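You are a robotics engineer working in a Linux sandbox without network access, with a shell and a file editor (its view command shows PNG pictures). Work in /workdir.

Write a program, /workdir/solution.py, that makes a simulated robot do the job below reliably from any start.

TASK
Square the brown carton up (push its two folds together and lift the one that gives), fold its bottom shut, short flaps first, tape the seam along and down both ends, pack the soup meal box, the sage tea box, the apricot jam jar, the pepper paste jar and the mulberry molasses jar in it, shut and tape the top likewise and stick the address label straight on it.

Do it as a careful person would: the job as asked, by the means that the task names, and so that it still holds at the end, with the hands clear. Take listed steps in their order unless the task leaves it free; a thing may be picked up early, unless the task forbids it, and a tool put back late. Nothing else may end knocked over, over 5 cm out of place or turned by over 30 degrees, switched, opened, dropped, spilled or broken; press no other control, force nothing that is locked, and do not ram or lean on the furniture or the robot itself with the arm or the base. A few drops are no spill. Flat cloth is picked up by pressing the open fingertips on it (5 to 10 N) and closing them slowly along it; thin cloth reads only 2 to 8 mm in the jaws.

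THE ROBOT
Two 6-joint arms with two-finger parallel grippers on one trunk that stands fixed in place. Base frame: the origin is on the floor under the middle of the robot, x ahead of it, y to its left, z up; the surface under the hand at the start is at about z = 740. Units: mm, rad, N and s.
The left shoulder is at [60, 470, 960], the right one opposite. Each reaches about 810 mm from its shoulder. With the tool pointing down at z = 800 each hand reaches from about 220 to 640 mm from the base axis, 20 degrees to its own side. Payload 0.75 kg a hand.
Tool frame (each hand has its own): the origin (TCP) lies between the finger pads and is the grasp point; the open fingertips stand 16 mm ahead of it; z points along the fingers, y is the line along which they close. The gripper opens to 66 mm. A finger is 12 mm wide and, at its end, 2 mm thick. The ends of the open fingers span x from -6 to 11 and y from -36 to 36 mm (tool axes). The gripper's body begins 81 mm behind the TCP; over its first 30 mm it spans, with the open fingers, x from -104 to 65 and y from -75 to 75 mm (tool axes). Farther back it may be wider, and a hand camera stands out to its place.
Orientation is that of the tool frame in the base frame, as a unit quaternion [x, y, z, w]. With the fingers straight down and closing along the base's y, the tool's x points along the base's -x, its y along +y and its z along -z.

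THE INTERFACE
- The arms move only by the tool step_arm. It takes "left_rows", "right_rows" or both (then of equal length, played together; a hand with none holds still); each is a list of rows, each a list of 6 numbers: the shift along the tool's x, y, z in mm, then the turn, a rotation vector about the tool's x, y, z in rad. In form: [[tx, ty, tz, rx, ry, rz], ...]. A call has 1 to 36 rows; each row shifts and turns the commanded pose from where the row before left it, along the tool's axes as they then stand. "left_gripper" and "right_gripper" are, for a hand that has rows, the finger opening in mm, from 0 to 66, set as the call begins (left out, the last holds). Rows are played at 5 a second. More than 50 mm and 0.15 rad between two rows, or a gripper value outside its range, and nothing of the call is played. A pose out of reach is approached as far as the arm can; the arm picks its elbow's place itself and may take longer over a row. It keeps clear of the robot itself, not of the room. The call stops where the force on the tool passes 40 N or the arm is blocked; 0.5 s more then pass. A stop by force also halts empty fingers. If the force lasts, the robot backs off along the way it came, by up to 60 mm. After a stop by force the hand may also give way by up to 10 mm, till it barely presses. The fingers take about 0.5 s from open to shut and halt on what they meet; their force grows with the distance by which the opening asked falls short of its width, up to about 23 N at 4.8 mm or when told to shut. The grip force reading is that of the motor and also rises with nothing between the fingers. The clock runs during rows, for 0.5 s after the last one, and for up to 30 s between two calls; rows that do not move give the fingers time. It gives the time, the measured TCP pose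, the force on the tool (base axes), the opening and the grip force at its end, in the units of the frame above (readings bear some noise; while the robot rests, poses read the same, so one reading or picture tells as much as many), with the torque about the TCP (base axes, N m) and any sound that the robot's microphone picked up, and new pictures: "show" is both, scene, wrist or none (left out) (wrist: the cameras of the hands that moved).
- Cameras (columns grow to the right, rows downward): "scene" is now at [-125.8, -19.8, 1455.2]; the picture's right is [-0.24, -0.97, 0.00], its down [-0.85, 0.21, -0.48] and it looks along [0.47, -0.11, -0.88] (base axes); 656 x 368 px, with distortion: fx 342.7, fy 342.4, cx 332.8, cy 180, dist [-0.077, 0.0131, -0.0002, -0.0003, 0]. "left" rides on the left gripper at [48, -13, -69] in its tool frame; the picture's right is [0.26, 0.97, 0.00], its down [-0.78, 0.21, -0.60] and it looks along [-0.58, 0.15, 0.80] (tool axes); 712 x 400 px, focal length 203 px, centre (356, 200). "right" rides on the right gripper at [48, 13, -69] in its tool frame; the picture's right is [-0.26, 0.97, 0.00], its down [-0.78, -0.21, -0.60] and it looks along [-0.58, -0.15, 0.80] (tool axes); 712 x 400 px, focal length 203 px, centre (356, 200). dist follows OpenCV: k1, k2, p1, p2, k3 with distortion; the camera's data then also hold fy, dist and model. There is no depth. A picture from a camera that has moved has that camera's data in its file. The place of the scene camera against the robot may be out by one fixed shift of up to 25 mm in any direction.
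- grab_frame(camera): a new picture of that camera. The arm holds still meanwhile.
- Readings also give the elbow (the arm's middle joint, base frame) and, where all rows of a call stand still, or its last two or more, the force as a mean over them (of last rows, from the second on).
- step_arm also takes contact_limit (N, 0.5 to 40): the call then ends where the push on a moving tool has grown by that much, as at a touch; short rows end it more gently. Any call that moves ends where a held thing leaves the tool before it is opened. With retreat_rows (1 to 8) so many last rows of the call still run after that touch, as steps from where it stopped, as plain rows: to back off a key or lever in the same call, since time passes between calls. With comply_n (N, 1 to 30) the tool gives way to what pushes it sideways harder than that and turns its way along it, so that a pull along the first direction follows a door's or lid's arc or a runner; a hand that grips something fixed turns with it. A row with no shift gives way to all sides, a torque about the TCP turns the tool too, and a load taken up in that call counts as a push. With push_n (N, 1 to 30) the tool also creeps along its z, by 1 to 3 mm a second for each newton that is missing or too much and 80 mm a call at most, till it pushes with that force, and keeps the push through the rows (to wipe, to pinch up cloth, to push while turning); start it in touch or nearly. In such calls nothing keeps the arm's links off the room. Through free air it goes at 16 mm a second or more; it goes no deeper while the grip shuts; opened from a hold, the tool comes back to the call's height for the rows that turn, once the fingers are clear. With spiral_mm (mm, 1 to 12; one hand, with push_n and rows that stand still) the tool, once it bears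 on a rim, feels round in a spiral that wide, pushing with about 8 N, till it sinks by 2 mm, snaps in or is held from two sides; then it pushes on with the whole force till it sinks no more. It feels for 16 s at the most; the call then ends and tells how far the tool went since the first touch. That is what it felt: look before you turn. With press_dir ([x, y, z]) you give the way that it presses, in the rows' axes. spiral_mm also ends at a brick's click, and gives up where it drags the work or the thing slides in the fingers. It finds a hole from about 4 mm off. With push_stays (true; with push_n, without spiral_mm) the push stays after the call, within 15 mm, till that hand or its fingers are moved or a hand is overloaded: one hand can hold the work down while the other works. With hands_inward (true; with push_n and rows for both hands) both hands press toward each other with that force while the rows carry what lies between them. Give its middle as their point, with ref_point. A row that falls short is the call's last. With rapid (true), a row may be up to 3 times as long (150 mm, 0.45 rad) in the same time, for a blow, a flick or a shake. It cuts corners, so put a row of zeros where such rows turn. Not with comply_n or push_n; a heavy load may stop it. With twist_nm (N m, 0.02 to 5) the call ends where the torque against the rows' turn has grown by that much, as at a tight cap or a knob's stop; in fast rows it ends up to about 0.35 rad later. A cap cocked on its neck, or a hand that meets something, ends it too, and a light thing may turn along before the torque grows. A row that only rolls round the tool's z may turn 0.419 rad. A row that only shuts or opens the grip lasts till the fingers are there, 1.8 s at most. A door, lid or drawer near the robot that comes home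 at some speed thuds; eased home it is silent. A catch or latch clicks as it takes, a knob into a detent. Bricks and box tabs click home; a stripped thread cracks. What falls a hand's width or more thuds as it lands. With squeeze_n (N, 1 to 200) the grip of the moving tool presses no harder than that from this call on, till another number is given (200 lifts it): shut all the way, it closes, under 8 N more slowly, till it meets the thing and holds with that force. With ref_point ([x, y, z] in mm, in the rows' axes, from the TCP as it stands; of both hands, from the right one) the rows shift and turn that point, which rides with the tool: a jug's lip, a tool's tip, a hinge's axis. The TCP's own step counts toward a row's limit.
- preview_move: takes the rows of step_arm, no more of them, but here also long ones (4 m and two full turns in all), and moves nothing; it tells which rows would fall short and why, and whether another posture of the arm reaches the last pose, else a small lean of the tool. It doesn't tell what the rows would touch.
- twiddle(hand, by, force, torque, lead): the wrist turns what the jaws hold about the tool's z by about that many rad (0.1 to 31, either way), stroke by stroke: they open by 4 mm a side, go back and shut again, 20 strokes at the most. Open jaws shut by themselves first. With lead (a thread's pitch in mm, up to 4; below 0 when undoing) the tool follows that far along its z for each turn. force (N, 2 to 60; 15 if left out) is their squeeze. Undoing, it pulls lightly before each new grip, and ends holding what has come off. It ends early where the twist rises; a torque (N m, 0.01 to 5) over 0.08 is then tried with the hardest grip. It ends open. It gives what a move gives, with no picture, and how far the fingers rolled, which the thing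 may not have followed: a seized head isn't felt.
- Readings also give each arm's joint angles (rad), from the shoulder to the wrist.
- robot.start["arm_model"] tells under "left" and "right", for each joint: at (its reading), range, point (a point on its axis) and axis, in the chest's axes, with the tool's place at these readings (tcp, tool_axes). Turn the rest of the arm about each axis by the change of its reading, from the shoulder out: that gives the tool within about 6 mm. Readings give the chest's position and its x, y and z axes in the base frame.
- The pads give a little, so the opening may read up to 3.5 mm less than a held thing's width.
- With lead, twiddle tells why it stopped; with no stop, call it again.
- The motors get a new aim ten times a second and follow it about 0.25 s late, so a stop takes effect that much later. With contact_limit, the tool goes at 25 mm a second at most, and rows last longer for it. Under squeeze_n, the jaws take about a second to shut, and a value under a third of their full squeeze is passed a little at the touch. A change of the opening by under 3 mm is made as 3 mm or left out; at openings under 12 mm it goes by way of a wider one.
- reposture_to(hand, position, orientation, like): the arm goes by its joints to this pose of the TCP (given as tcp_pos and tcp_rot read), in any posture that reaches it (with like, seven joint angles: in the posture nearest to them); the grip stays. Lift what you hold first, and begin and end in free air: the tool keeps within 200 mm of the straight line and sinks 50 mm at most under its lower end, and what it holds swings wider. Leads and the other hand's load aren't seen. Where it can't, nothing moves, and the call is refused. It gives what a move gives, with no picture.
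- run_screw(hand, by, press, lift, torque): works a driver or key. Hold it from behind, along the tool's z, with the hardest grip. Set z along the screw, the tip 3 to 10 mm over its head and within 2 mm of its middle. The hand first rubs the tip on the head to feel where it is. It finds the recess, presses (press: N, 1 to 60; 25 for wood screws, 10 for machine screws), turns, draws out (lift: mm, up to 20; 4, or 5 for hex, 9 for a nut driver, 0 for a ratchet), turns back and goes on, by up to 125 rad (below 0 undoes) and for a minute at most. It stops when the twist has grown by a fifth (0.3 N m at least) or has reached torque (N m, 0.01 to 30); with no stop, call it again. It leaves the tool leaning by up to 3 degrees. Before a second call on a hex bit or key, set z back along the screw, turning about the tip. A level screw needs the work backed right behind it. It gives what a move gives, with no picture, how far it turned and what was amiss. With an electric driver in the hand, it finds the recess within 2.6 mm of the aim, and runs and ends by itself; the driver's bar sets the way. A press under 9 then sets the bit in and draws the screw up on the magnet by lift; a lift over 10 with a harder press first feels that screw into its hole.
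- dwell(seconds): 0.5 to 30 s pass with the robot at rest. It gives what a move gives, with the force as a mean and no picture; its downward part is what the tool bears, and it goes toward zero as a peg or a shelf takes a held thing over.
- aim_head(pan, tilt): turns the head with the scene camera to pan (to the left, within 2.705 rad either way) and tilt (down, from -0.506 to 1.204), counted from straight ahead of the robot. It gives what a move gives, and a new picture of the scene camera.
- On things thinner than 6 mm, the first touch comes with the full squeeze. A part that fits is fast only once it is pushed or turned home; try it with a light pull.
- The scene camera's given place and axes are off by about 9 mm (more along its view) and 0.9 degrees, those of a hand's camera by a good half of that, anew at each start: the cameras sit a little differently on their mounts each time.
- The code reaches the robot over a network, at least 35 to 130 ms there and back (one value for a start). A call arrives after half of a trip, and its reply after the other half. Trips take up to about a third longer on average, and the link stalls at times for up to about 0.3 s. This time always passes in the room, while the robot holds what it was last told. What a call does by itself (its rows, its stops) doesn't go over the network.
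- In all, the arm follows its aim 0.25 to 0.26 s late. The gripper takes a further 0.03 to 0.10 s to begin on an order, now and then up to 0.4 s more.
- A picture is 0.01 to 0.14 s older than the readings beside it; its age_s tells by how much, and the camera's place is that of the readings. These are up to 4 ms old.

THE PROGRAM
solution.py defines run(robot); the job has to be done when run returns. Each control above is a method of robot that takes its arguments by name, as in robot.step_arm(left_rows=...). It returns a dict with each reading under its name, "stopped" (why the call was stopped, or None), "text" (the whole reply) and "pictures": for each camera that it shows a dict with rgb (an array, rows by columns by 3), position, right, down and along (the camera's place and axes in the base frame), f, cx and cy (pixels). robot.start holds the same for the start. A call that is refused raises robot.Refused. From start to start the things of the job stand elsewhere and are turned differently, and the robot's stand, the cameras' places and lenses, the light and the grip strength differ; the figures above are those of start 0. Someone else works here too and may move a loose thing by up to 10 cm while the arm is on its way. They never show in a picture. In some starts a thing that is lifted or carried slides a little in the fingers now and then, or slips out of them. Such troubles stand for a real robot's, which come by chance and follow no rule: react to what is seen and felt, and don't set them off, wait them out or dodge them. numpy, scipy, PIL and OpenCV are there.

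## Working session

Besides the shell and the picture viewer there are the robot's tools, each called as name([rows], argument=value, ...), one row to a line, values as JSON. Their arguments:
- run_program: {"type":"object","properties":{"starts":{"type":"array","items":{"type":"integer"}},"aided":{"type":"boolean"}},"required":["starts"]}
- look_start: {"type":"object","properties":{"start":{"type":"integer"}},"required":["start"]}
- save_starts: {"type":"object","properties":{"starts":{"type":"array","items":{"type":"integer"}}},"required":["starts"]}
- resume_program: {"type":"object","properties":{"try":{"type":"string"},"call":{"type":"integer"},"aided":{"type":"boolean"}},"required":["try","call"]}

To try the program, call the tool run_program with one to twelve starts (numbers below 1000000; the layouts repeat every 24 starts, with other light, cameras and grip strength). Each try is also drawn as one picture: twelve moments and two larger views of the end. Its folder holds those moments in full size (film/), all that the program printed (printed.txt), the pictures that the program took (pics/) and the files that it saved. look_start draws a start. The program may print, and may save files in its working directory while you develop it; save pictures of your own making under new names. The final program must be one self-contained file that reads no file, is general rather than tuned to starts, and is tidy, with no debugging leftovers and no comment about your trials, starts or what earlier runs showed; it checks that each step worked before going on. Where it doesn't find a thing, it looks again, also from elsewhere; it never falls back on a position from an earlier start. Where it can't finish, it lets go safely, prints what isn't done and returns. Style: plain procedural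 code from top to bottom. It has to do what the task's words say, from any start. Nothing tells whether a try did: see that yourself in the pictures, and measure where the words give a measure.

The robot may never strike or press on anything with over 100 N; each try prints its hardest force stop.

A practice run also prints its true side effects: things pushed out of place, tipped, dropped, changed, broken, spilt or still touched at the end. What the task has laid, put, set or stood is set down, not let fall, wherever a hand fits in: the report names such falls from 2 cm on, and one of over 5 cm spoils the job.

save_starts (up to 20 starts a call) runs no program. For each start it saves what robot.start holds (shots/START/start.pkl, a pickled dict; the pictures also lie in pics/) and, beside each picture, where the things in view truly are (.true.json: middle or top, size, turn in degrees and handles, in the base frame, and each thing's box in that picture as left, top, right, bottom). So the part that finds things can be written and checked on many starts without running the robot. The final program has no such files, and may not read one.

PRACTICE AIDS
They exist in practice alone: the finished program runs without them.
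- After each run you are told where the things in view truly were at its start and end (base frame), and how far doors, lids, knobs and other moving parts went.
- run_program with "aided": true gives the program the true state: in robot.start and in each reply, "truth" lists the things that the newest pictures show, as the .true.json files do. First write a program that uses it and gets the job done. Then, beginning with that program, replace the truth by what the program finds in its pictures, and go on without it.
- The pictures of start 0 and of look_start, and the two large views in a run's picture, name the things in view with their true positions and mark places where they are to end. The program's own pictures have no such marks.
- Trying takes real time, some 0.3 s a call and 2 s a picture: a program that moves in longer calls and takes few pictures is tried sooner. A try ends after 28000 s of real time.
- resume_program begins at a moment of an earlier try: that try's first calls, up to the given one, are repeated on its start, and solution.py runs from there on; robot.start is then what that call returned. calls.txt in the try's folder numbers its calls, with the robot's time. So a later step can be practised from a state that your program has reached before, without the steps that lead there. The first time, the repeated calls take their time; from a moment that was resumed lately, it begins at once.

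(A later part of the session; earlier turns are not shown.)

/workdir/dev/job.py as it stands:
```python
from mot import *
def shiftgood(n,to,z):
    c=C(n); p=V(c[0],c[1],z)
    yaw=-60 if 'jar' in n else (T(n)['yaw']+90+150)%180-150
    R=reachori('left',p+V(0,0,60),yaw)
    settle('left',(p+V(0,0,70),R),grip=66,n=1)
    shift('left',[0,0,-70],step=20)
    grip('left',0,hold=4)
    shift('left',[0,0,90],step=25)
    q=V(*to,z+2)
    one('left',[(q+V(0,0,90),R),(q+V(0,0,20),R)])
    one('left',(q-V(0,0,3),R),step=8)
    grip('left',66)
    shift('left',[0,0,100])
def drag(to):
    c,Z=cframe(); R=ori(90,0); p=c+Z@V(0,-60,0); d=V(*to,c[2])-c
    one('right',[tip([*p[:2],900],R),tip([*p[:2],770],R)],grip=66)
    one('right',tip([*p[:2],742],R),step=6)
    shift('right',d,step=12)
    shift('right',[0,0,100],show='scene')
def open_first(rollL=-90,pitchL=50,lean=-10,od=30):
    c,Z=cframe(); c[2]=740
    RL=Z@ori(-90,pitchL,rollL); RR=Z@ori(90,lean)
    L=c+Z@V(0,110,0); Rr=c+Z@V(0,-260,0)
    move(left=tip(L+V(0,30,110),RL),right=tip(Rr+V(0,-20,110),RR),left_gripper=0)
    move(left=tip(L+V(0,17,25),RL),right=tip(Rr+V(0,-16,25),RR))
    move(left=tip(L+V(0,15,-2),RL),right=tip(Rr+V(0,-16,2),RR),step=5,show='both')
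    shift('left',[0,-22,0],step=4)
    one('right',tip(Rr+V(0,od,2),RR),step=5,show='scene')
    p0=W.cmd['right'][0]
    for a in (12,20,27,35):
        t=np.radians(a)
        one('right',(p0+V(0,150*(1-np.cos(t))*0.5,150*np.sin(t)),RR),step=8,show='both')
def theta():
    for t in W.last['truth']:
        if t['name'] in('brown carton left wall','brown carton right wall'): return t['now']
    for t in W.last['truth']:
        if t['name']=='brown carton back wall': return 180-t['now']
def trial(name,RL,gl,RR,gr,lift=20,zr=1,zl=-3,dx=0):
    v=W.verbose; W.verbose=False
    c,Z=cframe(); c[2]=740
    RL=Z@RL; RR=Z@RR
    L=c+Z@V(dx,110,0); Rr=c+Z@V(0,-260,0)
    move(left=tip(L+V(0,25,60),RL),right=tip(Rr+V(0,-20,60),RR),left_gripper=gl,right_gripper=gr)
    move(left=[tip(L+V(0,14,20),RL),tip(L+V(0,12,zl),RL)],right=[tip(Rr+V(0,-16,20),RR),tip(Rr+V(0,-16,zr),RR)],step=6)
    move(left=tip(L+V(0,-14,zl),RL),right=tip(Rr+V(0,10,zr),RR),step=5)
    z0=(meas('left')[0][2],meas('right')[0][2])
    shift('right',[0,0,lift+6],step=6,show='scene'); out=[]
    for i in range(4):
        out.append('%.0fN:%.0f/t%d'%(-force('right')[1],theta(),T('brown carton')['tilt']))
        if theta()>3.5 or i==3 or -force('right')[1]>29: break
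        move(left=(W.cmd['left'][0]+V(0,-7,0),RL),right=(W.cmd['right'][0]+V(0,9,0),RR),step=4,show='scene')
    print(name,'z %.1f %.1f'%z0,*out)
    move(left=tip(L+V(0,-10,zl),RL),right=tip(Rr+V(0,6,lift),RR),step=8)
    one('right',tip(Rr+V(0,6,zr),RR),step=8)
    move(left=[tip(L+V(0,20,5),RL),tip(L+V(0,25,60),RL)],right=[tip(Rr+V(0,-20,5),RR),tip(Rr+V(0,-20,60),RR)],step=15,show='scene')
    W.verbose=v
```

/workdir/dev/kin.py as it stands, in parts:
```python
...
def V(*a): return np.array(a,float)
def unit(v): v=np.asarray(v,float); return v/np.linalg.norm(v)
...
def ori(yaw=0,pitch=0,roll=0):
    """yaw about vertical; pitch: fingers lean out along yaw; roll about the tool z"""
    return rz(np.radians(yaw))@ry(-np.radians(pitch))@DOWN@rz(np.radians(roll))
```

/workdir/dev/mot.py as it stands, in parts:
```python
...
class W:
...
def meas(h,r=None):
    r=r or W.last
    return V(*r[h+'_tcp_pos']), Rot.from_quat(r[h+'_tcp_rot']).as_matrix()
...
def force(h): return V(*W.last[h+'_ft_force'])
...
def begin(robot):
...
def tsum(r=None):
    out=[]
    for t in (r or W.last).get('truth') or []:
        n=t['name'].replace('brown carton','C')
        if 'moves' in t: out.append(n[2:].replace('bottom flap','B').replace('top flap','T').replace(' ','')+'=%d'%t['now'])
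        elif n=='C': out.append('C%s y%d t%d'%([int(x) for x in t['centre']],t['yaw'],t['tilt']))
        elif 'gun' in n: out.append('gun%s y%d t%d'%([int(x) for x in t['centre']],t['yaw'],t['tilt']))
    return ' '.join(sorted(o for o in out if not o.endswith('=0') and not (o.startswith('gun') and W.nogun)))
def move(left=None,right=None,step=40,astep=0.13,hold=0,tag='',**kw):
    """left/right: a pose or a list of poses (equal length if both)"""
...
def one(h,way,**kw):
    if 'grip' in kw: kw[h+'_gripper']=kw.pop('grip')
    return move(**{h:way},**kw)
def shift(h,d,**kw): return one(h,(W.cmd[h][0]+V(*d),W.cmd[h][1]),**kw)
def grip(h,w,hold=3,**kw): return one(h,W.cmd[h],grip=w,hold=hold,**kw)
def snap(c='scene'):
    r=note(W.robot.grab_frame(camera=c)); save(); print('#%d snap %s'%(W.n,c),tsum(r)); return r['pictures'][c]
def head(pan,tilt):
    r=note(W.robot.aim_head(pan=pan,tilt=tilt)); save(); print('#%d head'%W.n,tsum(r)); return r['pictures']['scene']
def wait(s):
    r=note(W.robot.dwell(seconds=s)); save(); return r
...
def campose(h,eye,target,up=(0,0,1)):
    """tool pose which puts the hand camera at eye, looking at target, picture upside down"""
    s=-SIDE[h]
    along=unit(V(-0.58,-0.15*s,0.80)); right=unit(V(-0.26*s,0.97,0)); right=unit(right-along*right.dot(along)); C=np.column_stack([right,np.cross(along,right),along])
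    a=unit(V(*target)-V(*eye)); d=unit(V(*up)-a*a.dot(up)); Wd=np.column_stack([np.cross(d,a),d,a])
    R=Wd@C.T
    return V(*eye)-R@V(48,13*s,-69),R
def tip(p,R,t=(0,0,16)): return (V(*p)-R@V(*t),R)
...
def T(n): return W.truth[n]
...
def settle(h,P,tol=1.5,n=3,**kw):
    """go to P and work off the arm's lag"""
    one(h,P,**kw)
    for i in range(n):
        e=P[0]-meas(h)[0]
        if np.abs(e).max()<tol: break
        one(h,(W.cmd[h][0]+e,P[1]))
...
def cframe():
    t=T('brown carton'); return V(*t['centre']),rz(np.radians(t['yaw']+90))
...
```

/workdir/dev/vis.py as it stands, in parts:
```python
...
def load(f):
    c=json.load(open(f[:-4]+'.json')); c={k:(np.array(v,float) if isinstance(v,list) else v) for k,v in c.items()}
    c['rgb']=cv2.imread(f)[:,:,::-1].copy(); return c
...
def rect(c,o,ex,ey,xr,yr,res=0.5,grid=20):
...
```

resume_program(try="018_start0", call=24, aided=true)

```text
start 0: the program ran to its end; ended at 153 s after 68 calls; force stops 7, the hardest at 40 N; side effects: none; picture: runs/019_start0/film.png
truly, at the start (base frame, mm): brown carton middle [395.0, -225.0, 742.0], turned -90.0 degrees; soup meal box middle [424.0, 32.0, 754.0], turned -46.0 degrees; brown carton inside top [350.0, -225.0, 818.0], turned -90.0 degrees; sage tea box middle [385.0, 181.0, 753.0], turned 118.0 degrees; apricot jam jar middle [268.0, 204.0, 770.0], turned 156.0 degrees; pepper paste jar middle [531.0, 94.0, 770.0], turned 77.0 degrees; mulberry molasses jar middle [290.0, 120.0, 770.0], turned -90.0 degrees; address label middle [520.0, -15.0, 815.0], turned -90.0 degrees; brown carton left bottom flap middle [310.0, -190.0, 748.0], turned to 0.0 degrees (shut 90.0, open 0.0); brown carton left wall middle [395.0, -190.0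, 748.0], turned to 2.0 degrees (shut 90.0, open 0.0); brown carton front bottom flap middle [306.0, -225.0, 742.0], turned to 0.0 degrees (shut 90.0, open 0.0); brown carton left top flap middle [480.0, -190.0, 748.0], turned to 0.0 degrees (shut 90.0, open 0.0); brown carton front top flap middle [484.0, -225.0, 742.0], turned to 0.0 degrees (shut 90.0, open 0.0); label feeder middle [546.0, -15.0, 777.0], turned -90.0 degrees; brown carton back bottom flap middle [306.0, -375.0, 751.0], turned to 0.0 degrees (shut 90.0, open 0.0); brown carton back wall middle [395.0, -375.0, 751.0], turned to 178.0 degrees (shut 90.0, open 0.0)
truly, at the end (base frame, mm): brown carton middle [388.0, -253.0, 742.0], turned -80.0 degrees; soup meal box middle [447.0, 18.0, 754.0], turned -44.0 degrees; brown carton inside top [344.0, -261.0, 818.0], turned -80.0 degrees; sage tea box middle [385.0, 181.0, 753.0], turned 118.0 degrees; apricot jam jar middle [268.0, 204.0, 770.0], turned 156.0 degrees; pepper paste jar middle [531.0, 94.0, 770.0], turned 77.0 degrees; mulberry molasses jar middle [289.0, 311.0, 770.0], turned -91.0 degrees; address label middle [520.0, -15.0, 815.0], turned -90.0 degrees; brown carton back wall middle [413.0, -401.0, 751.0], turned to 178.0 degrees (shut 90.0, open 0.0); brown carton right bottom flap middle [335.0, -450.0, 745.0], turned to 0.3 degrees (shut 90.0, open 0.0); brown carton right top flap middle [503.0, -422.0, 745.0], turned to 0.3 degrees (shut 90.0, open 0.0); red tape gun middle [414.0, -606.0, 769.0], turned 10.0 degrees; brown carton back bottom flap middle [326.0, -416.0, 751.0], turned to 0.1 degrees (shut 90.0, open 0.0); brown carton back top flap middle [501.0, -386.0, 751.0], turned to 0.0 degrees (shut 90.0, open 0.0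); brown carton left bottom flap middle [299.0, -233.0, 748.0], turned to 0.0 degrees (shut 90.0, open 0.0); brown carton left wall middle [383.0, -219.0, 748.0], turned to 2.0 degrees (shut 90.0, open 0.0)
truly, parts that move: brown carton left bottom flap turns from 90 (shut) to 0 (open) degrees: 0 at the start, -0.1 to 0 on the way, 0 at the end; brown carton left wall turns from 90 (shut) to 0 (open) degrees: 2 at the start, 2 to 8.6 on the way, 2 at the end; brown carton front bottom flap turns from 90 (shut) to 0 (open) degrees: 0 at the start, 0 to 0.5 on the way, 0.3 at the end; brown carton left top flap turns from 90 (shut) to 0 (open) degrees: 0 at the start, -0.6 to 0 on the way, -0.4 at the end; brown carton front top flap turns from 90 (shut) to 0 (open) degrees: 0 at the start, 0 to 1 on the way, 0.9 at the end; brown carton back bottom flap turns from 90 (shut) to 0 (open) degrees: 0 at the start, -0.1 to 0.5 on the way, 0.1 at the end; brown carton back wall turns from 90 (shut) to 0 (open) degrees: 178 at the start, 171.4 to 178 on the way, 178 at the end; brown carton back top flap turns from 90 (shut) to 0 (open) degrees: 0 at the start, -0.1 to 0.1 on the way, 0 at the end
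resumed from /workdir/runs/018_start0/st/0024.pkl
L25 R-10 z 757.6 758.2 0N:2/t0 -0N:2/t0 -0N:2/t0 2N:2/t0
L25 R5 z 757.4 757.4 13N:2/t4 2N:2/t4 5N:2/t4 15N:2/t4
L35 R-10 z 757.4 758.6 11N:2/t3 22N:2/t3 -0N:2/t0 1N:2/t1
L35 R5 z 756.7 758.9 18N:2/t3 1N:5/t2
L45 R-10 z 754.1 757.0 -0N:2/t4 -0N:2/t4 1N:2/t5 2N:2/t5
L45 R5 z 754.0 760.3 15N:2/t3 -0N:2/t3 5N:2/t3 12N:2/t3
L35 R-10 high z 755.3 760.2 10N:2/t7 -1N:2/t1 0N:2/t0 1N:2/t0
C[388, -253, 742] y-80 t0 backwall=178 leftwall=2
```

```bash
cd /workdir; cat > solution.py <<'E'
import sys; sys.path.insert(0,'/workdir/dev')
from job import *
def run(robot):
    begin(robot)
    P=V(330,-70,1000)
    eye=V(330,110,1050)
    L=campose('left',eye,P+V(0,0,50))
    L=(L[0],L[1])
    move(left=(V(330,200,1050),ori(-90,20)),right=(P,ori(0,0)))
    a=unit(V(0,-1,0)); 
    L=campose('left',eye,eye+V(0,-1,0.25))
    one('left',L,show='wrist')
    one('right',(P,ori(90,0))); snap('left')
    grip('right',0); snap('left')
E
```

```text
(no output)
```

run_program(starts=[0], aided=true)

```text
start 0: the program ran to its end; ended at 10 s after 6 calls; force stops 0; side effects: none; picture: runs/020_start0/film.png
truly, at the start (base frame, mm): brown carton middle [395.0, -225.0, 742.0], turned -90.0 degrees; soup meal box middle [424.0, 32.0, 754.0], turned -46.0 degrees; brown carton inside top [350.0, -225.0, 818.0], turned -90.0 degrees; sage tea box middle [385.0, 181.0, 753.0], turned 118.0 degrees; apricot jam jar middle [268.0, 204.0, 770.0], turned 156.0 degrees; pepper paste jar middle [531.0, 94.0, 770.0], turned 77.0 degrees; mulberry molasses jar middle [290.0, 120.0, 770.0], turned -90.0 degrees; address label middle [520.0, -15.0, 815.0], turned -90.0 degrees; brown carton left bottom flap middle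 [310.0, -190.0, 748.0], turned to 0.0 degrees (shut 90.0, open 0.0); brown carton left wall middle [395.0, -190.0, 748.0], turned to 2.0 degrees (shut 90.0, open 0.0); brown carton front bottom flap middle [306.0, -225.0, 742.0], turned to 0.0 degrees (shut 90.0, open 0.0); brown carton left top flap middle [480.0, -190.0, 748.0], turned to 0.0 degrees (shut 90.0, open 0.0); brown carton front top flap middle [484.0, -225.0, 742.0], turned to 0.0 degrees (shut 90.0, open 0.0); label feeder middle [546.0, -15.0, 777.0], turned -90.0 degrees; brown carton back bottom flap middle [306.0, -375.0, 751.0], turned to 0.0 degrees (shut 90.0, open 0.0); brown carton back wall middle [395.0, -375.0, 751.0], turned to 178.0 degrees (shut 90.0, open 0.0)
truly, at the end (base frame, mm): soup meal box middle [424.0, 32.0, 754.0], turned -46.0 degrees; brown carton inside top [350.0, -225.0, 818.0], turned -90.0 degrees; sage tea box middle [385.0, 181.0, 753.0], turned 118.0 degrees; apricot jam jar middle [268.0, 204.0, 770.0], turned 156.0 degrees; pepper paste jar middle [531.0, 94.0, 770.0], turned 77.0 degrees; mulberry molasses jar middle [290.0, 120.0, 770.0], turned -90.0 degrees; address label middle [520.0, -15.0, 815.0], turned -90.0 degrees; brown carton left bottom flap middle [310.0, -190.0, 748.0], turned to 0.0 degrees (shut 90.0, open 0.0); brown carton left wall middle [395.0, -190.0, 748.0], turned to 2.0 degrees (shut 90.0, open 0.0); brown carton front bottom flap middle [306.0, -225.0, 742.0], turned to 0.0 degrees (shut 90.0, open 0.0); brown carton left top flap middle [480.0, -190.0, 748.0], turned to 0.0 degrees (shut 90.0, open 0.0); label feeder middle [546.0, -15.0, 777.0], turned -90.0 degrees; brown carton front top flap middle [484.0, -225.0, 742.0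], turned to 0.0 degrees (shut 90.0, open 0.0); brown carton back bottom flap middle [306.0, -375.0, 751.0], turned to 0.0 degrees (shut 90.0, open 0.0); brown carton back wall middle [395.0, -375.0, 751.0], turned to 178.0 degrees (shut 90.0, open 0.0); brown carton back top flap middle [484.0, -375.0, 751.0], turned to 0.0 degrees (shut 90.0, open 0.0)
truly, parts that move: brown carton left bottom flap turns from 90 (shut) to 0 (open) degrees: 0 at the start, 0 to 0 on the way, 0 at the end; brown carton left wall turns from 90 (shut) to 0 (open) degrees: 2 at the start, 2 to 2 on the way, 2 at the end; brown carton front bottom flap turns from 90 (shut) to 0 (open) degrees: 0 at the start, 0 to 0 on the way, 0 at the end; brown carton left top flap turns from 90 (shut) to 0 (open) degrees: 0 at the start, 0 to 0 on the way, 0 at the end; brown carton front top flap turns from 90 (shut) to 0 (open) degrees: 0 at the start, 0 to 0 on the way, 0 at the end; brown carton back bottom flap turns from 90 (shut) to 0 (open) degrees: 0 at the start, 0 to 0 on the way, 0 at the end; brown carton back wall turns from 90 (shut) to 0 (open) degrees: 178 at the start, 178 to 178 on the way, 178 at the end; brown carton back top flap turns from 90 (shut) to 0 (open) degrees: 0 at the start, 0 to 0 on the way, 0 at the end
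#1  l [ 332  198 1050] e[ 2 -2  0] [0 0 0] F[ 5 -4  2] w66 r [ 332  -74 1000] e[ 2 -4  0] [0 0 0] F[-6 -8 -3] w66 
#2  l [ 332   32 1071] e[1 5 2] [0 0 0] F[0 2 1] w66 backwall=178 leftwall=2
#3  r [ 333  -72 1001] e[ 3 -2  1] [ 0  0 -1] F[0 0 1] w66 
#4 snap left backwall=178 leftwall=2
#5  r [ 332  -72 1000] e[ 2 -2  0] [0 0 0] F[-4 -7 -2] w0 
#6 snap left backwall=178 leftwall=2
```

```bash
cd /workdir; python3 - <<'E'
import sys; sys.path.insert(0,'/workdir/dev')
from vis import *
out=[]
for n,mode in (('002','x'),('004','y'),('006','y')):
    c=load(f'runs/020_start0/im/{n}l.png'); rd=json.load(open(f'runs/020_start0/im/{n}.true'))['read']
    p=V(*rd['right_tcp_pos']); R=Rot.from_quat(rd['right_tcp_rot']).as_matrix()
    if mode=='x': im=rect(c,p,R[:,0],-R[:,2],(-130,100),(-40,190),0.5,10)
    else: im=rect(c,p,R[:,1],-R[:,2],(-115,115),(-40,190),0.5,10)
    out.append(np.clip(im.astype(float)**0.7*5.3,0,255).astype(np.uint8))
cv2.imwrite('tmp/m.png',np.hstack(out))
E
```

```text
(no output)
```

View /workdir/tmp/m.png

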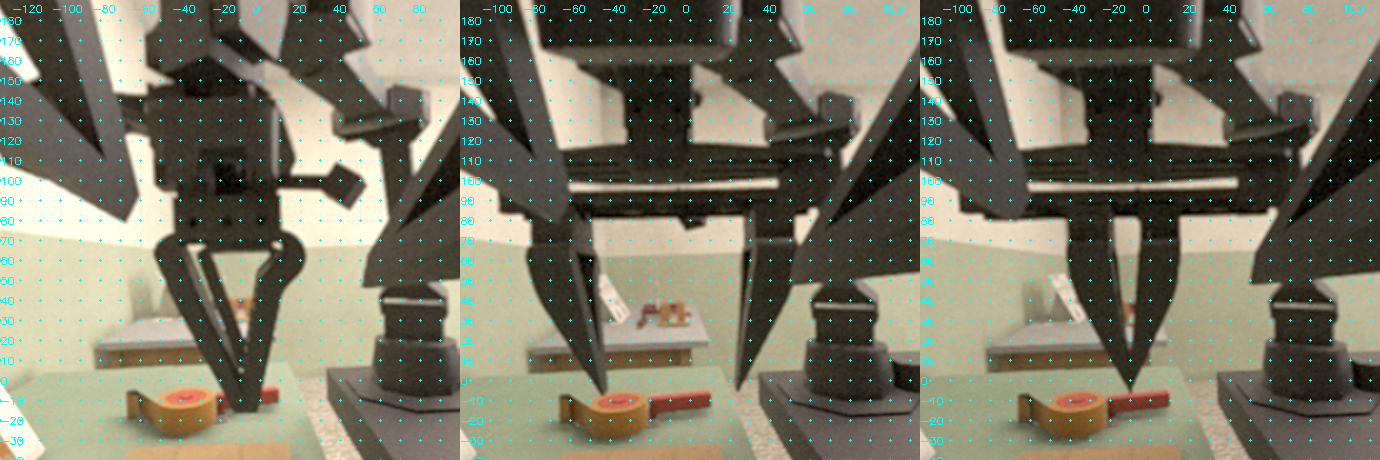

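```bash
cd /workdir; python3 - <<'E'
s=open('dev/job.py').read()
i=s.index('def trial')
s=s[:i]+'''def trial(name,RL,gl,RR,gr,lift=20,zr=0,zl=-3,dx=0):
    v=W.verbose; W.verbose=False
    c,Z=cframe(); c[2]=740
    RL=Z@RL; RR=Z@RR
    L=c+Z@V(dx,110,0); Rr=c+Z@V(0,-260,0)
    move(left=tip(L+V(0,25,60),RL),right=tip(Rr+V(0,-20,60),RR),left_gripper=gl,right_gripper=gr)
    move(left=[tip(L+V(0,14,20),RL),tip(L+V(0,12,zl),RL)],right=[tip(Rr+V(0,-20,20),RR),tip(Rr+V(0,-20,zr),RR)],step=6)
    f0=(force('left')[2],force('right')[2])
    move(left=tip(L+V(0,-8,zl),RL),right=tip(Rr+V(0,4,zr),RR),step=5)
    z0=(meas('left')[0][2],meas('right')[0][2])
    shift('right',[0,0,lift+6],step=6,show='scene'); out=[]
    for i in range(7):
        out.append('%.0fN:%.0f/t%d'%(-force('right')[1],theta(),T('brown carton')['tilt']))
        if theta()>3.5 or i==6 or -force('right')[1]>27 or T('brown carton')['tilt']<1: break
        shift('right',[0,6,0],step=4,show='scene')
    print(name,'z %.1f %.1f'%z0,'fz %.0f %.0f'%f0,*out)
    one('right',[tip(Rr+V(0,2,lift),RR),tip(Rr+V(0,2,zr+3),RR)],step=8)
    move(left=[tip(L+V(0,20,5),RL),tip(L+V(0,25,60),RL)],right=[tip(Rr+V(0,-20,5),RR),tip(Rr+V(0,-20,60),RR)],step=15,show='scene')
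    W.verbose=v
'''
open('dev/job.py','w').write(s)
E
cat > solution.py <<'E'
import sys; sys.path.insert(0,'/workdir/dev')
from job import *
def run(robot):
    begin(robot)
    for pl,pr in ((35,45),(35,38),(35,30),(35,8),(42,45),(28,45),(42,8)):
        trial('L%d R%d'%(pl,pr),ori(-90,pl,-90),0,ori(90,pr),66,dx=-10)
    print(tsum())
E
```

```text
(no output)
```

resume_program(try="018_start0", call=24, aided=true)

```text
start 0: the program ran to its end; ended at 123 s after 46 calls; force stops 6, the hardest at 50 N; side effects: none; picture: runs/021_start0/film.png
truly, at the start (base frame, mm): brown carton middle [395.0, -225.0, 742.0], turned -90.0 degrees; soup meal box middle [424.0, 32.0, 754.0], turned -46.0 degrees; brown carton inside top [350.0, -225.0, 818.0], turned -90.0 degrees; sage tea box middle [385.0, 181.0, 753.0], turned 118.0 degrees; apricot jam jar middle [268.0, 204.0, 770.0], turned 156.0 degrees; pepper paste jar middle [531.0, 94.0, 770.0], turned 77.0 degrees; mulberry molasses jar middle [290.0, 120.0, 770.0], turned -90.0 degrees; address label middle [520.0, -15.0, 815.0], turned -90.0 degrees; brown carton left bottom flap middle [310.0, -190.0, 748.0], turned to 0.0 degrees (shut 90.0, open 0.0); brown carton left wall middle [395.0, -190.0, 748.0], turned to 2.0 degrees (shut 90.0, open 0.0); brown carton front bottom flap middle [306.0, -225.0, 742.0], turned to 0.0 degrees (shut 90.0, open 0.0); brown carton left top flap middle [480.0, -190.0, 748.0], turned to 0.0 degrees (shut 90.0, open 0.0); brown carton front top flap middle [484.0, -225.0, 742.0], turned to 0.0 degrees (shut 90.0, open 0.0); label feeder middle [546.0, -15.0, 777.0], turned -90.0 degrees; brown carton back bottom flap middle [306.0, -375.0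, 751.0], turned to 0.0 degrees (shut 90.0, open 0.0); brown carton back wall middle [395.0, -375.0, 751.0], turned to 178.0 degrees (shut 90.0, open 0.0)
truly, at the end (base frame, mm): brown carton middle [334.0, -192.0, 742.0], turned -100.0 degrees; soup meal box middle [447.0, 18.0, 754.0], turned -44.0 degrees; brown carton inside top [290.0, -185.0, 818.0], turned -100.0 degrees; sage tea box middle [385.0, 181.0, 753.0], turned 118.0 degrees; apricot jam jar middle [268.0, 204.0, 770.0], turned 156.0 degrees; pepper paste jar middle [531.0, 94.0, 770.0], turned 77.0 degrees; mulberry molasses jar middle [289.0, 311.0, 770.0], turned -91.0 degrees; address label middle [520.0, -15.0, 815.0], turned -90.0 degrees; brown carton right wall middle [303.0, -375.0, 744.0], turned to 2.0 degrees (shut 90.0, open 0.0); brown carton back wall middle [309.0, -340.0, 751.0], turned to 178.0 degrees (shut 90.0, open 0.0); brown carton right bottom flap middle [219.0, -361.0, 745.0], turned to 0.3 degrees (shut 90.0, open 0.0); brown carton left wall middle [339.0, -158.0, 748.0], turned to 2.0 degrees (shut 90.0, open 0.0); brown carton right top flap middle [387.0, -389.0, 745.0], turned to 0.3 degrees (shut 90.0, open 0.0); brown carton left bottom flap middle [256.0, -144.0, 748.0], turned to 0.0 degrees (shut 90.0, open 0.0); brown carton back bottom flap middle [221.0, -325.0, 751.0], turned to 0.0 degrees (shut 90.0, open 0.0); brown carton back top flap middle [396.0, -355.0, 751.0], turned to 0.1 degrees (shut 90.0, open 0.0)
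truly, parts that move: brown carton left bottom flap turns from 90 (shut) to 0 (open) degrees: 0 at the start, 0 to 0.1 on the way, 0 at the end; brown carton left wall turns from 90 (shut) to 0 (open) degrees: 2 at the start, 2 to 10.3 on the way, 2 at the end; brown carton front bottom flap turns from 90 (shut) to 0 (open) degrees: 0 at the start, 0 to 0.4 on the way, 0.3 at the end; brown carton left top flap turns from 90 (shut) to 0 (open) degrees: 0 at the start, 0 to 0.1 on the way, -0 at the end; brown carton front top flap turns from 90 (shut) to 0 (open) degrees: 0 at the start, 0 to 0.4 on the way, 0.3 at the end; brown carton back bottom flap turns from 90 (shut) to 0 (open) degrees: 0 at the start, 0 to 0 on the way, 0 at the end; brown carton back wall turns from 90 (shut) to 0 (open) degrees: 178 at the start, 169.7 to 178 on the way, 178 at the end; brown carton back top flap turns from 90 (shut) to 0 (open) degrees: 0 at the start, 0 to 0.1 on the way, 0.1 at the end
resumed from /workdir/runs/018_start0/st/0024.pkl
L35 R45 z 756.9 759.6 fz 10 23 -2N:2/t0
L35 R38 z 759.5 760.2 fz 4 22 1N:2/t0
L35 R30 z 757.6 759.9 fz 7 22 2N:2/t0
L35 R8 z 757.6 757.5 fz 5 2 9N:2/t3 13N:2/t3 17N:2/t3 20N:2/t3 23N:10/t0
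L42 R45 z 763.1 760.2 fz 10 27 1N:2/t0
L28 R45 z 758.1 760.0 fz 9 28 2N:2/t0
L42 R8 z 757.2 757.8 fz 9 15 1N:2/t0
C[334, -192, 742] y-100 t0 backwall=178 leftwall=2
```

```bash
cd /workdir; cat >> dev/mot.py <<'E'
def touch(h,d,limit=6,step=2.5):
    """go along d till the tool meets something; it should come from a move in the same direction"""
    r=shift(h,d,step=step,contact_limit=limit)
    return bool(r['stopped'])
E
python3 - <<'E'
s=open('dev/job.py').read()
i=s.index('def trial')
s=s[:i]+'''def trial(name,RL,gl,RR,gr,lift=20,up=0,dx=0):
    v=W.verbose; W.verbose=False
    c,Z=cframe(); c[2]=740
    RL=Z@RL; RR=Z@RR
    L=c+Z@V(dx,110,0); Rr=c+Z@V(0,-260,0)
    move(left=tip(L+V(0,25,60),RL),right=tip(Rr+V(0,-20,60),RR),left_gripper=gl,right_gripper=gr)
    move(left=tip(L+V(0,14,16),RL),right=tip(Rr+V(0,-20,16),RR),step=15)
    ok=touch('left',V(0,0,-35)),touch('right',V(0,0,-35))
    z0=(meas('left')[0][2],meas('right')[0][2]); f0=(force('left')[2],force('right')[2])
    move(left=(W.cmd['left'][0]+V(0,-22,-3),RL),right=(W.cmd['right'][0]+V(0,26,up),RR),step=5)
    z1=(meas('left')[0][2],meas('right')[0][2])
    shift('right',[0,0,lift+6],step=6,show='scene'); out=[]
    for i in range(7):
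        out.append('%.0fN:%.0f/t%d'%(-force('right')[1],theta(),T('brown carton')['tilt']))
        if theta()>3.5 or i==6 or -force('right')[1]>29 or T('brown carton')['tilt']<1: break
        shift('right',[0,5,0],step=4,show='scene')
    print(name,ok,'z %.1f %.1f'%z0,'z1 %.1f %.1f'%z1,'fz %.0f %.0f'%f0,*out)
    one('right',[tip(Rr+V(0,2,lift),RR),tip(Rr+V(0,2,8),RR)],step=8)
    move(left=[tip(L+V(0,20,8),RL),tip(L+V(0,25,60),RL)],right=[tip(Rr+V(0,-20,10),RR),tip(Rr+V(0,-20,60),RR)],step=15,show='scene')
    W.verbose=v
'''
open('dev/job.py','w').write(s)
E
cat > solution.py <<'E'
import sys; sys.path.insert(0,'/workdir/dev')
from job import *
def run(robot):
    begin(robot)
    for pl,pr in ((35,40),(35,32),(35,8),(42,8),(28,8),(35,48)):
        trial('L%d R%d'%(pl,pr),ori(-90,pl,-90),0,ori(90,pr),66,dx=-10)
    print(tsum())
E
```

```text
(no output)
```

resume_program(try="018_start0", call=24, aided=true)

```text
start 0: the program ran to its end; ended at 148 s after 69 calls; force stops 0; side effects: pc carton is still touched; picture: runs/022_start0/film.png
truly, at the start (base frame, mm): brown carton middle [395.0, -225.0, 742.0], turned -90.0 degrees; soup meal box middle [424.0, 32.0, 754.0], turned -46.0 degrees; brown carton inside top [350.0, -225.0, 818.0], turned -90.0 degrees; sage tea box middle [385.0, 181.0, 753.0], turned 118.0 degrees; apricot jam jar middle [268.0, 204.0, 770.0], turned 156.0 degrees; pepper paste jar middle [531.0, 94.0, 770.0], turned 77.0 degrees; mulberry molasses jar middle [290.0, 120.0, 770.0], turned -90.0 degrees; address label middle [520.0, -15.0, 815.0], turned -90.0 degrees; brown carton left bottom flap middle [310.0, -190.0, 748.0], turned to 0.0 degrees (shut 90.0, open 0.0); brown carton left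 wall middle [395.0, -190.0, 748.0], turned to 2.0 degrees (shut 90.0, open 0.0); brown carton front bottom flap middle [306.0, -225.0, 742.0], turned to 0.0 degrees (shut 90.0, open 0.0); brown carton left top flap middle [480.0, -190.0, 748.0], turned to 0.0 degrees (shut 90.0, open 0.0); brown carton front top flap middle [484.0, -225.0, 742.0], turned to 0.0 degrees (shut 90.0, open 0.0); label feeder middle [546.0, -15.0, 777.0], turned -90.0 degrees; brown carton back bottom flap middle [306.0, -375.0, 751.0], turned to 0.0 degrees (shut 90.0, open 0.0); brown carton back wall middle [395.0, -375.0, 751.0], turned to 178.0 degrees (shut 90.0, open 0.0)
truly, at the end (base frame, mm): brown carton middle [333.0, -54.0, 780.0], turned -103.0 degrees; soup meal box middle [451.0, 60.0, 754.0], turned -47.0 degrees; brown carton inside top [277.0, -50.0, 848.0], turned -103.0 degrees; sage tea box middle [385.0, 181.0, 753.0], turned 118.0 degrees; apricot jam jar middle [268.0, 204.0, 770.0], turned 156.0 degrees; pepper paste jar middle [531.0, 94.0, 770.0], turned 77.0 degrees; mulberry molasses jar middle [289.0, 311.0, 770.0], turned -91.0 degrees; address label middle [520.0, -15.0, 817.0], turned -90.0 degrees; brown carton left wall middle [339.0, -20.0, 791.0], turned to 2.0 degrees (shut 90.0, open 0.0); brown carton left bottom flap middle [258.0, 0.0, 779.0], turned to -1.3 degrees (shut 90.0, open 0.0); brown carton left top flap middle [421.0, -40.0, 804.0], turned to -0.8 degrees (shut 90.0, open 0.0); brown carton front bottom flap middle [247.0, -33.0, 767.0], turned to 1.3 degrees (shut 90.0, open 0.0); brown carton front top flap middle [418.0, -75.0, 794.0], turned to 1.2 degrees (shut 90.0, open 0.0); brown carton right wall middle [292.0, -233.0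, 758.0], turned to 2.0 degrees (shut 90.0, open 0.0); brown carton right top flap middle [374.0, -253.0, 771.0], turned to 0.3 degrees (shut 90.0, open 0.0); brown carton back wall middle [299.0, -200.0, 769.0], turned to 178.0 degrees (shut 90.0, open 0.0)
truly, parts that move: brown carton left bottom flap turns from 90 (shut) to 0 (open) degrees: 0 at the start, -2.2 to 0.1 on the way, -1.3 at the end; brown carton left wall turns from 90 (shut) to 0 (open) degrees: 2 at the start, 2 to 9.8 on the way, 2 at the end; brown carton front bottom flap turns from 90 (shut) to 0 (open) degrees: 0 at the start, 0 to 2.8 on the way, 1.3 at the end; brown carton left top flap turns from 90 (shut) to 0 (open) degrees: 0 at the start, -0.8 to 0.1 on the way, -0.8 at the end; brown carton front top flap turns from 90 (shut) to 0 (open) degrees: 0 at the start, -0.1 to 1.2 on the way, 1.2 at the end; brown carton back bottom flap turns from 90 (shut) to 0 (open) degrees: 0 at the start, -0.7 to 0.8 on the way, -0.6 at the end; brown carton back wall turns from 90 (shut) to 0 (open) degrees: 178 at the start, 170.2 to 178 on the way, 178 at the end; brown carton back top flap turns from 90 (shut) to 0 (open) degrees: 0 at the start, 0 to 0.1 on the way, 0.1 at the end
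resumed from /workdir/runs/018_start0/st/0024.pkl
L35 R40 (True, True) z 757.2 760.1 z1 757.3 759.8 fz 1 1 10N:2/t3 13N:5/t2
L35 R32 (True, True) z 757.5 759.9 z1 757.5 759.8 fz 0 0 7N:2/t3 10N:2/t3 13N:4/t2
L35 R8 (True, True) z 757.7 757.7 z1 757.6 757.5 fz 1 -0 5N:2/t3 9N:2/t3 11N:2/t3 16N:2/t4 17N:2/t4 19N:2/t4 22N:2/t4
L42 R8 (True, True) z 764.3 758.0 z1 765.2 757.9 fz 2 3 1N:2/t0
L28 R8 (True, True) z 758.1 757.5 z1 758.3 757.3 fz 2 2 3N:2/t3 10N:2/t3 10N:2/t3 16N:2/t3 17N:2/t3 21N:2/t3 23N:10/t0
   !! reach right -0.04
   !! reach right -0.09
   !! reach right -0.07
   !! reach right -0.07
   !! reach right -0.07
   !! reach right -0.07
   !! reach right -0.07
   !! reach right -0.07
   !! reach right -0.07
L35 R48 (True, False) z 775.2 773.6 z1 771.9 772.5 fz -1 3 1N:2/t10 2N:2/t9 1N:2/t9 2N:2/t9 1N:2/t9 1N:2/t9 -0N:2/t9
   !! reach right -0.08
   !! reach right -0.09
C[333, -54, 780] y-103 t11 backwall=178 frontB=1 frontT=1 leftB=-1 leftwall=2
```

```bash
cd /workdir; python3 - <<'E'
s=open('dev/job.py').read()
i=s.index('def trial')
s=s[:i]
i=s.index('def open_first'); j=s.index('def theta')
s=s[:i]+s[j:]
s=s.replace("""    settle('left',(p+V(0,0,70),R),grip=66,n=1)
    shift('left',[0,0,-70],step=20)
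""","""    one('left',[(p+V(0,0,110),R),(p+V(0,0,60),R)],grip=66)
    e=meas('left')[0]-W.cmd['left'][0]
    shift('left',[-e[0]+fix[0],-e[1]+fix[1],-25],step=10,show='wrist')
    shift('left',[0,0,-35],step=12,show='wrist')
""").replace("def shiftgood(n,to,z):","def shiftgood(n,to,z,fix=(0,0)):")
s=s.replace("    one('right',tip([*p[:2],742],R),step=6)\n","    touch('right',V(0,0,-35)); shift('right',[0,0,-4])\n").replace("tip([*p[:2],770],R)]","tip([*p[:2],766],R)]")
s+='''def square():
    c,Z=cframe(); c[2]=740
    RL=Z@ori(-90,37,-90); RR=Z@ori(90,36)
    L=c+Z@V(-10,110,0); Rr=c+Z@V(0,-260,0)
    move(left=tip(L+V(0,25,90),RL),right=tip(Rr+V(0,-20,90),RR),left_gripper=0,right_gripper=66)
    move(left=tip(L+V(0,14,18),RL),right=tip(Rr+V(0,-20,18),RR),step=15)
    touch('left',V(0,0,-35)),touch('right',V(0,0,-35))
    move(left=(W.cmd['left'][0]+Z@V(0,-22,-3),RL),right=(W.cmd['right'][0]+Z@V(0,26,0),RR),step=5)
    z0=meas('right')[0][2]
    shift('right',[0,0,26],step=6)
    shift('right',Z@V(0,22,0),step=4,show='scene')
    p=meas('right')[0]; p0=V(p[0],p[1]-3,z0); od=W.cmd['right'][0][1]-p[1]
    def at(a,o=0,dz=0):
        t=np.radians(a); return p0+Z@V(0,150*(1-np.cos(t))+o,150*np.sin(t)-5+dz),RR
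    one('right',[at(20,od*0.7),at(35,od*0.4)],step=8,show='both')
    one('right',[at(50,8),at(65,5),at(75,4),at(83,4,-2)],step=8,show='both')
    shift('left',Z@V(0,25,8),step=8); shift('left',Z@V(-20,110,110),show='scene')
    one('right',at(90,3,-2),step=5,show='both')
    top=meas('right')[0]
    def over(a,dz=0):
        t=np.radians(a); return top+Z@V(0,-150*np.cos(t)+3,150*(np.sin(t)-1)+dz),RR
    one('right',[over(100,-4),over(110,-4),over(118,-4)],step=5,show='both')
    one('right',[over(105,3),over(90,6)],step=5,show='scene')
    shift('right',Z@V(0,-40,40),show='scene')
    wait(5); snap()
'''
open('dev/job.py','w').write(s)
E
cat > solution.py <<'E'
import sys; sys.path.insert(0,'/workdir/dev')
from job import *
def run(robot):
    begin(robot)
    shiftgood('soup meal box',(400,330),760,(4,-4)); W.verbose=False
    shiftgood('mulberry molasses jar',(290,310),785)
    one('left',(V(330,150,950),ori(-70,20)))
    head(-0.2,0.98)
    drag((335,-160))
    W.verbose=True
    square()
E
```

```text
(no output)
```

run_program(starts=[0], aided=true)

```text
start 0: the program ran to its end; ended at 84 s after 42 calls; force stops 0; side effects: none; picture: runs/023_start0/film.png
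truly, at the start (base frame, mm): brown carton middle [395.0, -225.0, 742.0], turned -90.0 degrees; soup meal box middle [424.0, 32.0, 754.0], turned -46.0 degrees; brown carton inside top [350.0, -225.0, 818.0], turned -90.0 degrees; sage tea box middle [385.0, 181.0, 753.0], turned 118.0 degrees; apricot jam jar middle [268.0, 204.0, 770.0], turned 156.0 degrees; pepper paste jar middle [531.0, 94.0, 770.0], turned 77.0 degrees; mulberry molasses jar middle [290.0, 120.0, 770.0], turned -90.0 degrees; address label middle [520.0, -15.0, 815.0], turned -90.0 degrees; brown carton left bottom flap middle [310.0, -190.0, 748.0], turned to 0.0 degrees (shut 90.0, open 0.0); brown carton left wall middle [395.0, -190.0, 748.0], turned to 2.0 degrees (shut 90.0, open 0.0); brown carton front bottom flap middle [306.0, -225.0, 742.0], turned to 0.0 degrees (shut 90.0, open 0.0); brown carton left top flap middle [480.0, -190.0, 748.0], turned to 0.0 degrees (shut 90.0, open 0.0); brown carton front top flap middle [484.0, -225.0, 742.0], turned to 0.0 degrees (shut 90.0, open 0.0); label feeder middle [546.0, -15.0, 777.0], turned -90.0 degrees; brown carton back bottom flap middle [306.0, -375.0, 751.0], turned to 0.0 degrees (shut 90.0, open 0.0); brown carton back wall middle [395.0, -375.0, 751.0], turned to 178.0 degrees (shut 90.0, open 0.0)
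truly, at the end (base frame, mm): brown carton middle [339.0, -187.0, 742.0], turned -98.0 degrees; soup meal box middle [447.0, 15.0, 754.0], turned -43.0 degrees; sage tea box middle [385.0, 181.0, 753.0], turned 118.0 degrees; apricot jam jar middle [268.0, 204.0, 770.0], turned 156.0 degrees; pepper paste jar middle [531.0, 94.0, 770.0], turned 77.0 degrees; mulberry molasses jar middle [291.0, 307.0, 770.0], turned -91.0 degrees; address label middle [520.0, -15.0, 815.0], turned -90.0 degrees; brown carton back wall middle [333.0, -230.0, 889.0], turned to 106.9 degrees (shut 90.0, open 0.0); brown carton back top flap middle [421.0, -243.0, 890.0], turned to -0.8 degrees (shut 90.0, open 0.0); brown carton right top flap middle [404.0, -331.0, 815.0], turned to 0.8 degrees (shut 90.0, open 0.0); brown carton back bottom flap middle [245.0, -217.0, 889.0], turned to 0.0 degrees (shut 90.0, open 0.0); brown carton left bottom flap middle [268.0, -86.0, 816.0], turned to 0.0 degrees (shut 90.0, open 0.0); brown carton right bottom flap middle [235.0, -307.0, 815.0], turned to 0.0 degrees (shut 90.0, open 0.0); brown carton left wall middle [352.0, -98.0, 816.0], turned to 73.1 degrees (shut 90.0, open 0.0); brown carton left top flap middle [436.0, -111.0, 816.0], turned to 0.9 degrees (shut 90.0, open 0.0); brown carton front top flap middle [427.0, -200.0, 742.0], turned to 0.3 degrees (shut 90.0, open 0.0)
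truly, parts that move: brown carton left bottom flap turns from 90 (shut) to 0 (open) degrees: 0 at the start, 0 to 0 on the way, 0 at the end; brown carton left wall turns from 90 (shut) to 0 (open) degrees: 2 at the start, 2 to 131.8 on the way, 73.1 at the end; brown carton front bottom flap turns from 90 (shut) to 0 (open) degrees: 0 at the start, 0 to 0.1 on the way, 0.1 at the end; brown carton left top flap turns from 90 (shut) to 0 (open) degrees: 0 at the start, 0 to 0.9 on the way, 0.9 at the end; brown carton front top flap turns from 90 (shut) to 0 (open) degrees: 0 at the start, 0 to 0.3 on the way, 0.3 at the end; brown carton back bottom flap turns from 90 (shut) to 0 (open) degrees: 0 at the start, 0 to 0 on the way, 0 at the end; brown carton back wall turns from 90 (shut) to 0 (open) degrees: 178 at the start, 48.2 to 178 on the way, 106.9 at the end; brown carton back top flap turns from 90 (shut) to 0 (open) degrees: 0 at the start, -5.9 to 0 on the way, -0.8 at the end
#1  l [423  29 826] e[-1 -3  6] [0 0 0] F[ 1 -2  3] w66 
#2  l [422  25 802] e[-7 -6  7] [0 0 0] F[-13  12   7] w64 C[395, -225, 742] y-90 t0 backwall=178 leftwall=2
#3  l [417  15 785] e[-12 -16  25] [-1  0 -2] F[-16  13  22] w64 C[395, -225, 742] y-90 t0 backwall=178 leftwall=2
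#4  l [421  15 784] e[ -8 -17  24] [-2 -1 -1] F[-9  6 18] w0 
#5  l [426  34 831] e[ -4   2 -19] [2 1 0] F[ 1 -2 -3] w0 
#6  l [403 324 787] e[ 3 -6  5] [-1 -1  0] F[ 1 -1  2] w0 
#7  l [404 324 765] e[ 4 -6  6] [-1 -1  0] F[ 0 -2  3] w0 
#8  l [403 324 763] e[ 3 -6  4] [-1 -1  0] F[ 2 -1  2] w66 
#9  l [394 331 851] e[-6  1 -8] [0 1 0] F[-1  0 -4] w66 
#20 head C[395, -225, 742] y-90 t0 backwall=178 leftwall=2
#26  l [334 -11 845] e[0 6 2] [1 0 0] F[-4  6  1] w0 r [ 344 -443  843] e[0 8 0] [1 0 0] F[-5  2  1] w66 
#27  l [336 -24 772] e[2 4 1] [0 0 1] F[-5  6  3] w0 r [ 346 -443  771] e[2 8 0] [1 0 0] F[-3 -1  2] w66 
#28  l [336 -26 757] e[ 2  3 21] [0 0 1] F[-2  1  3] w0 stopped in row 8 (left hand): touch 
#29  r [ 345 -443  760] e[ 1  8 24] [1 0 0] F[0 1 0] w66 stopped in row 7 (right hand): touch 
#30  l [347 -37 757] e[13 13  3] [1 0 1] F[-6 17 10] w0 r [ 351 -431  760] e[ 7 -6  0] [ 1 -1 -1] F[  4 -12   0] w66 
#31  r [ 350 -430  782] e[ 6 -5 -3] [ 0 -1 -1] F[ 3 -9 -4] w66 
#32  r [ 354 -425  785] e[ 10 -21   0] [-1 -2 -2] F[  3 -24   0] w66 C[349, -159, 742] y-93 t0 backwall=169 leftwall=10
#33  r [ 358 -404  840] e[  4 -11  -2] [ 0 -1 -2] F[ -1 -14   1] w66 C[351, -159, 742] y-92 t0 backwall=146 leftwall=33 rightwall=33
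#34  r [ 360 -297  907] e[ 6 -5  5] [ 1  0 -2] F[-1 -9  8] w66 C[351, -161, 743] y-92 t1 backwall=94 leftwall=85 rightwall=85
#35  l [339 -21 757] e[ 5  4 -5] [1 0 1] F[ 5 -6 -3] w0 
#36  l [311  82 871] e[-3 -2 -1] [0 0 0] F[ 4 -5 -2] w0 C[351, -161, 742] y-92 t0 backwall=93 leftwall=86 rightwall=86
#37  r [ 356 -274  908] e[2 1 5] [ 1  0 -1] F[-3 -5  3] w66 C[348, -159, 742] y-93 t0 backwall=87 leftwall=92 rightwall=92
#38  r [ 357 -204  887] e[ 1 -3  1] [ 0  0 -1] F[-6 -6  2] w66 C[340, -188, 748] y-98 t3 backT=-5 backwall=48 leftwall=131 rightwall=131
#39  r [ 358 -264  916] e[2 6 2] [1 0 0] F[4 2 0] w66 C[339, -187, 742] y-99 t0 backwall=83 leftwall=96 rightwall=96
#40  r [ 355 -307  950] e[-2  4 -4] [1 1 0] F[-1  0 -4] w66 C[339, -187, 742] y-98 t0 backwall=105 leftwall=74 rightwall=74
#42 snap scene C[339, -187, 742] y-98 t0 backwall=106 leftwall=73 rightwall=73
```

```bash
cd /workdir; cat > solution.py <<'E'
import sys; sys.path.insert(0,'/workdir/dev')
from job import *
def run(robot):
    begin(robot)
    c,Z=cframe(); RR=W.cmd['right'][1]
    top=meas('right')[0]-V(8,0,0)
    def over(a,dz=0):
        t=np.radians(a); return top+Z@V(0,-150*np.cos(t)+3,150*(np.sin(t)-1)+dz),RR
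    for hold in (0.5,25):
        one('right',[over(100,-2),over(110,0),over(118,0)],step=5,show='scene')
        wait(hold)
        one('right',[over(105,3),over(90,6)],step=5,show='scene')
        shift('right',Z@V(0,-50,20),show='scene')
        wait(5); snap()
        if hold<1:
            th=np.radians(theta()); c,Z=cframe(); N=c+Z@V(0,-110-150*np.cos(th),150*np.sin(th)+2)
            print(N,top)
            one('right',[(top+V(0,-150*np.cos(th)-20,150*(np.sin(th)-1)-2),RR),over(75,-3),over(82,-3),over(90,-3)],step=6,show='scene')
E
```

```text
(no output)
```

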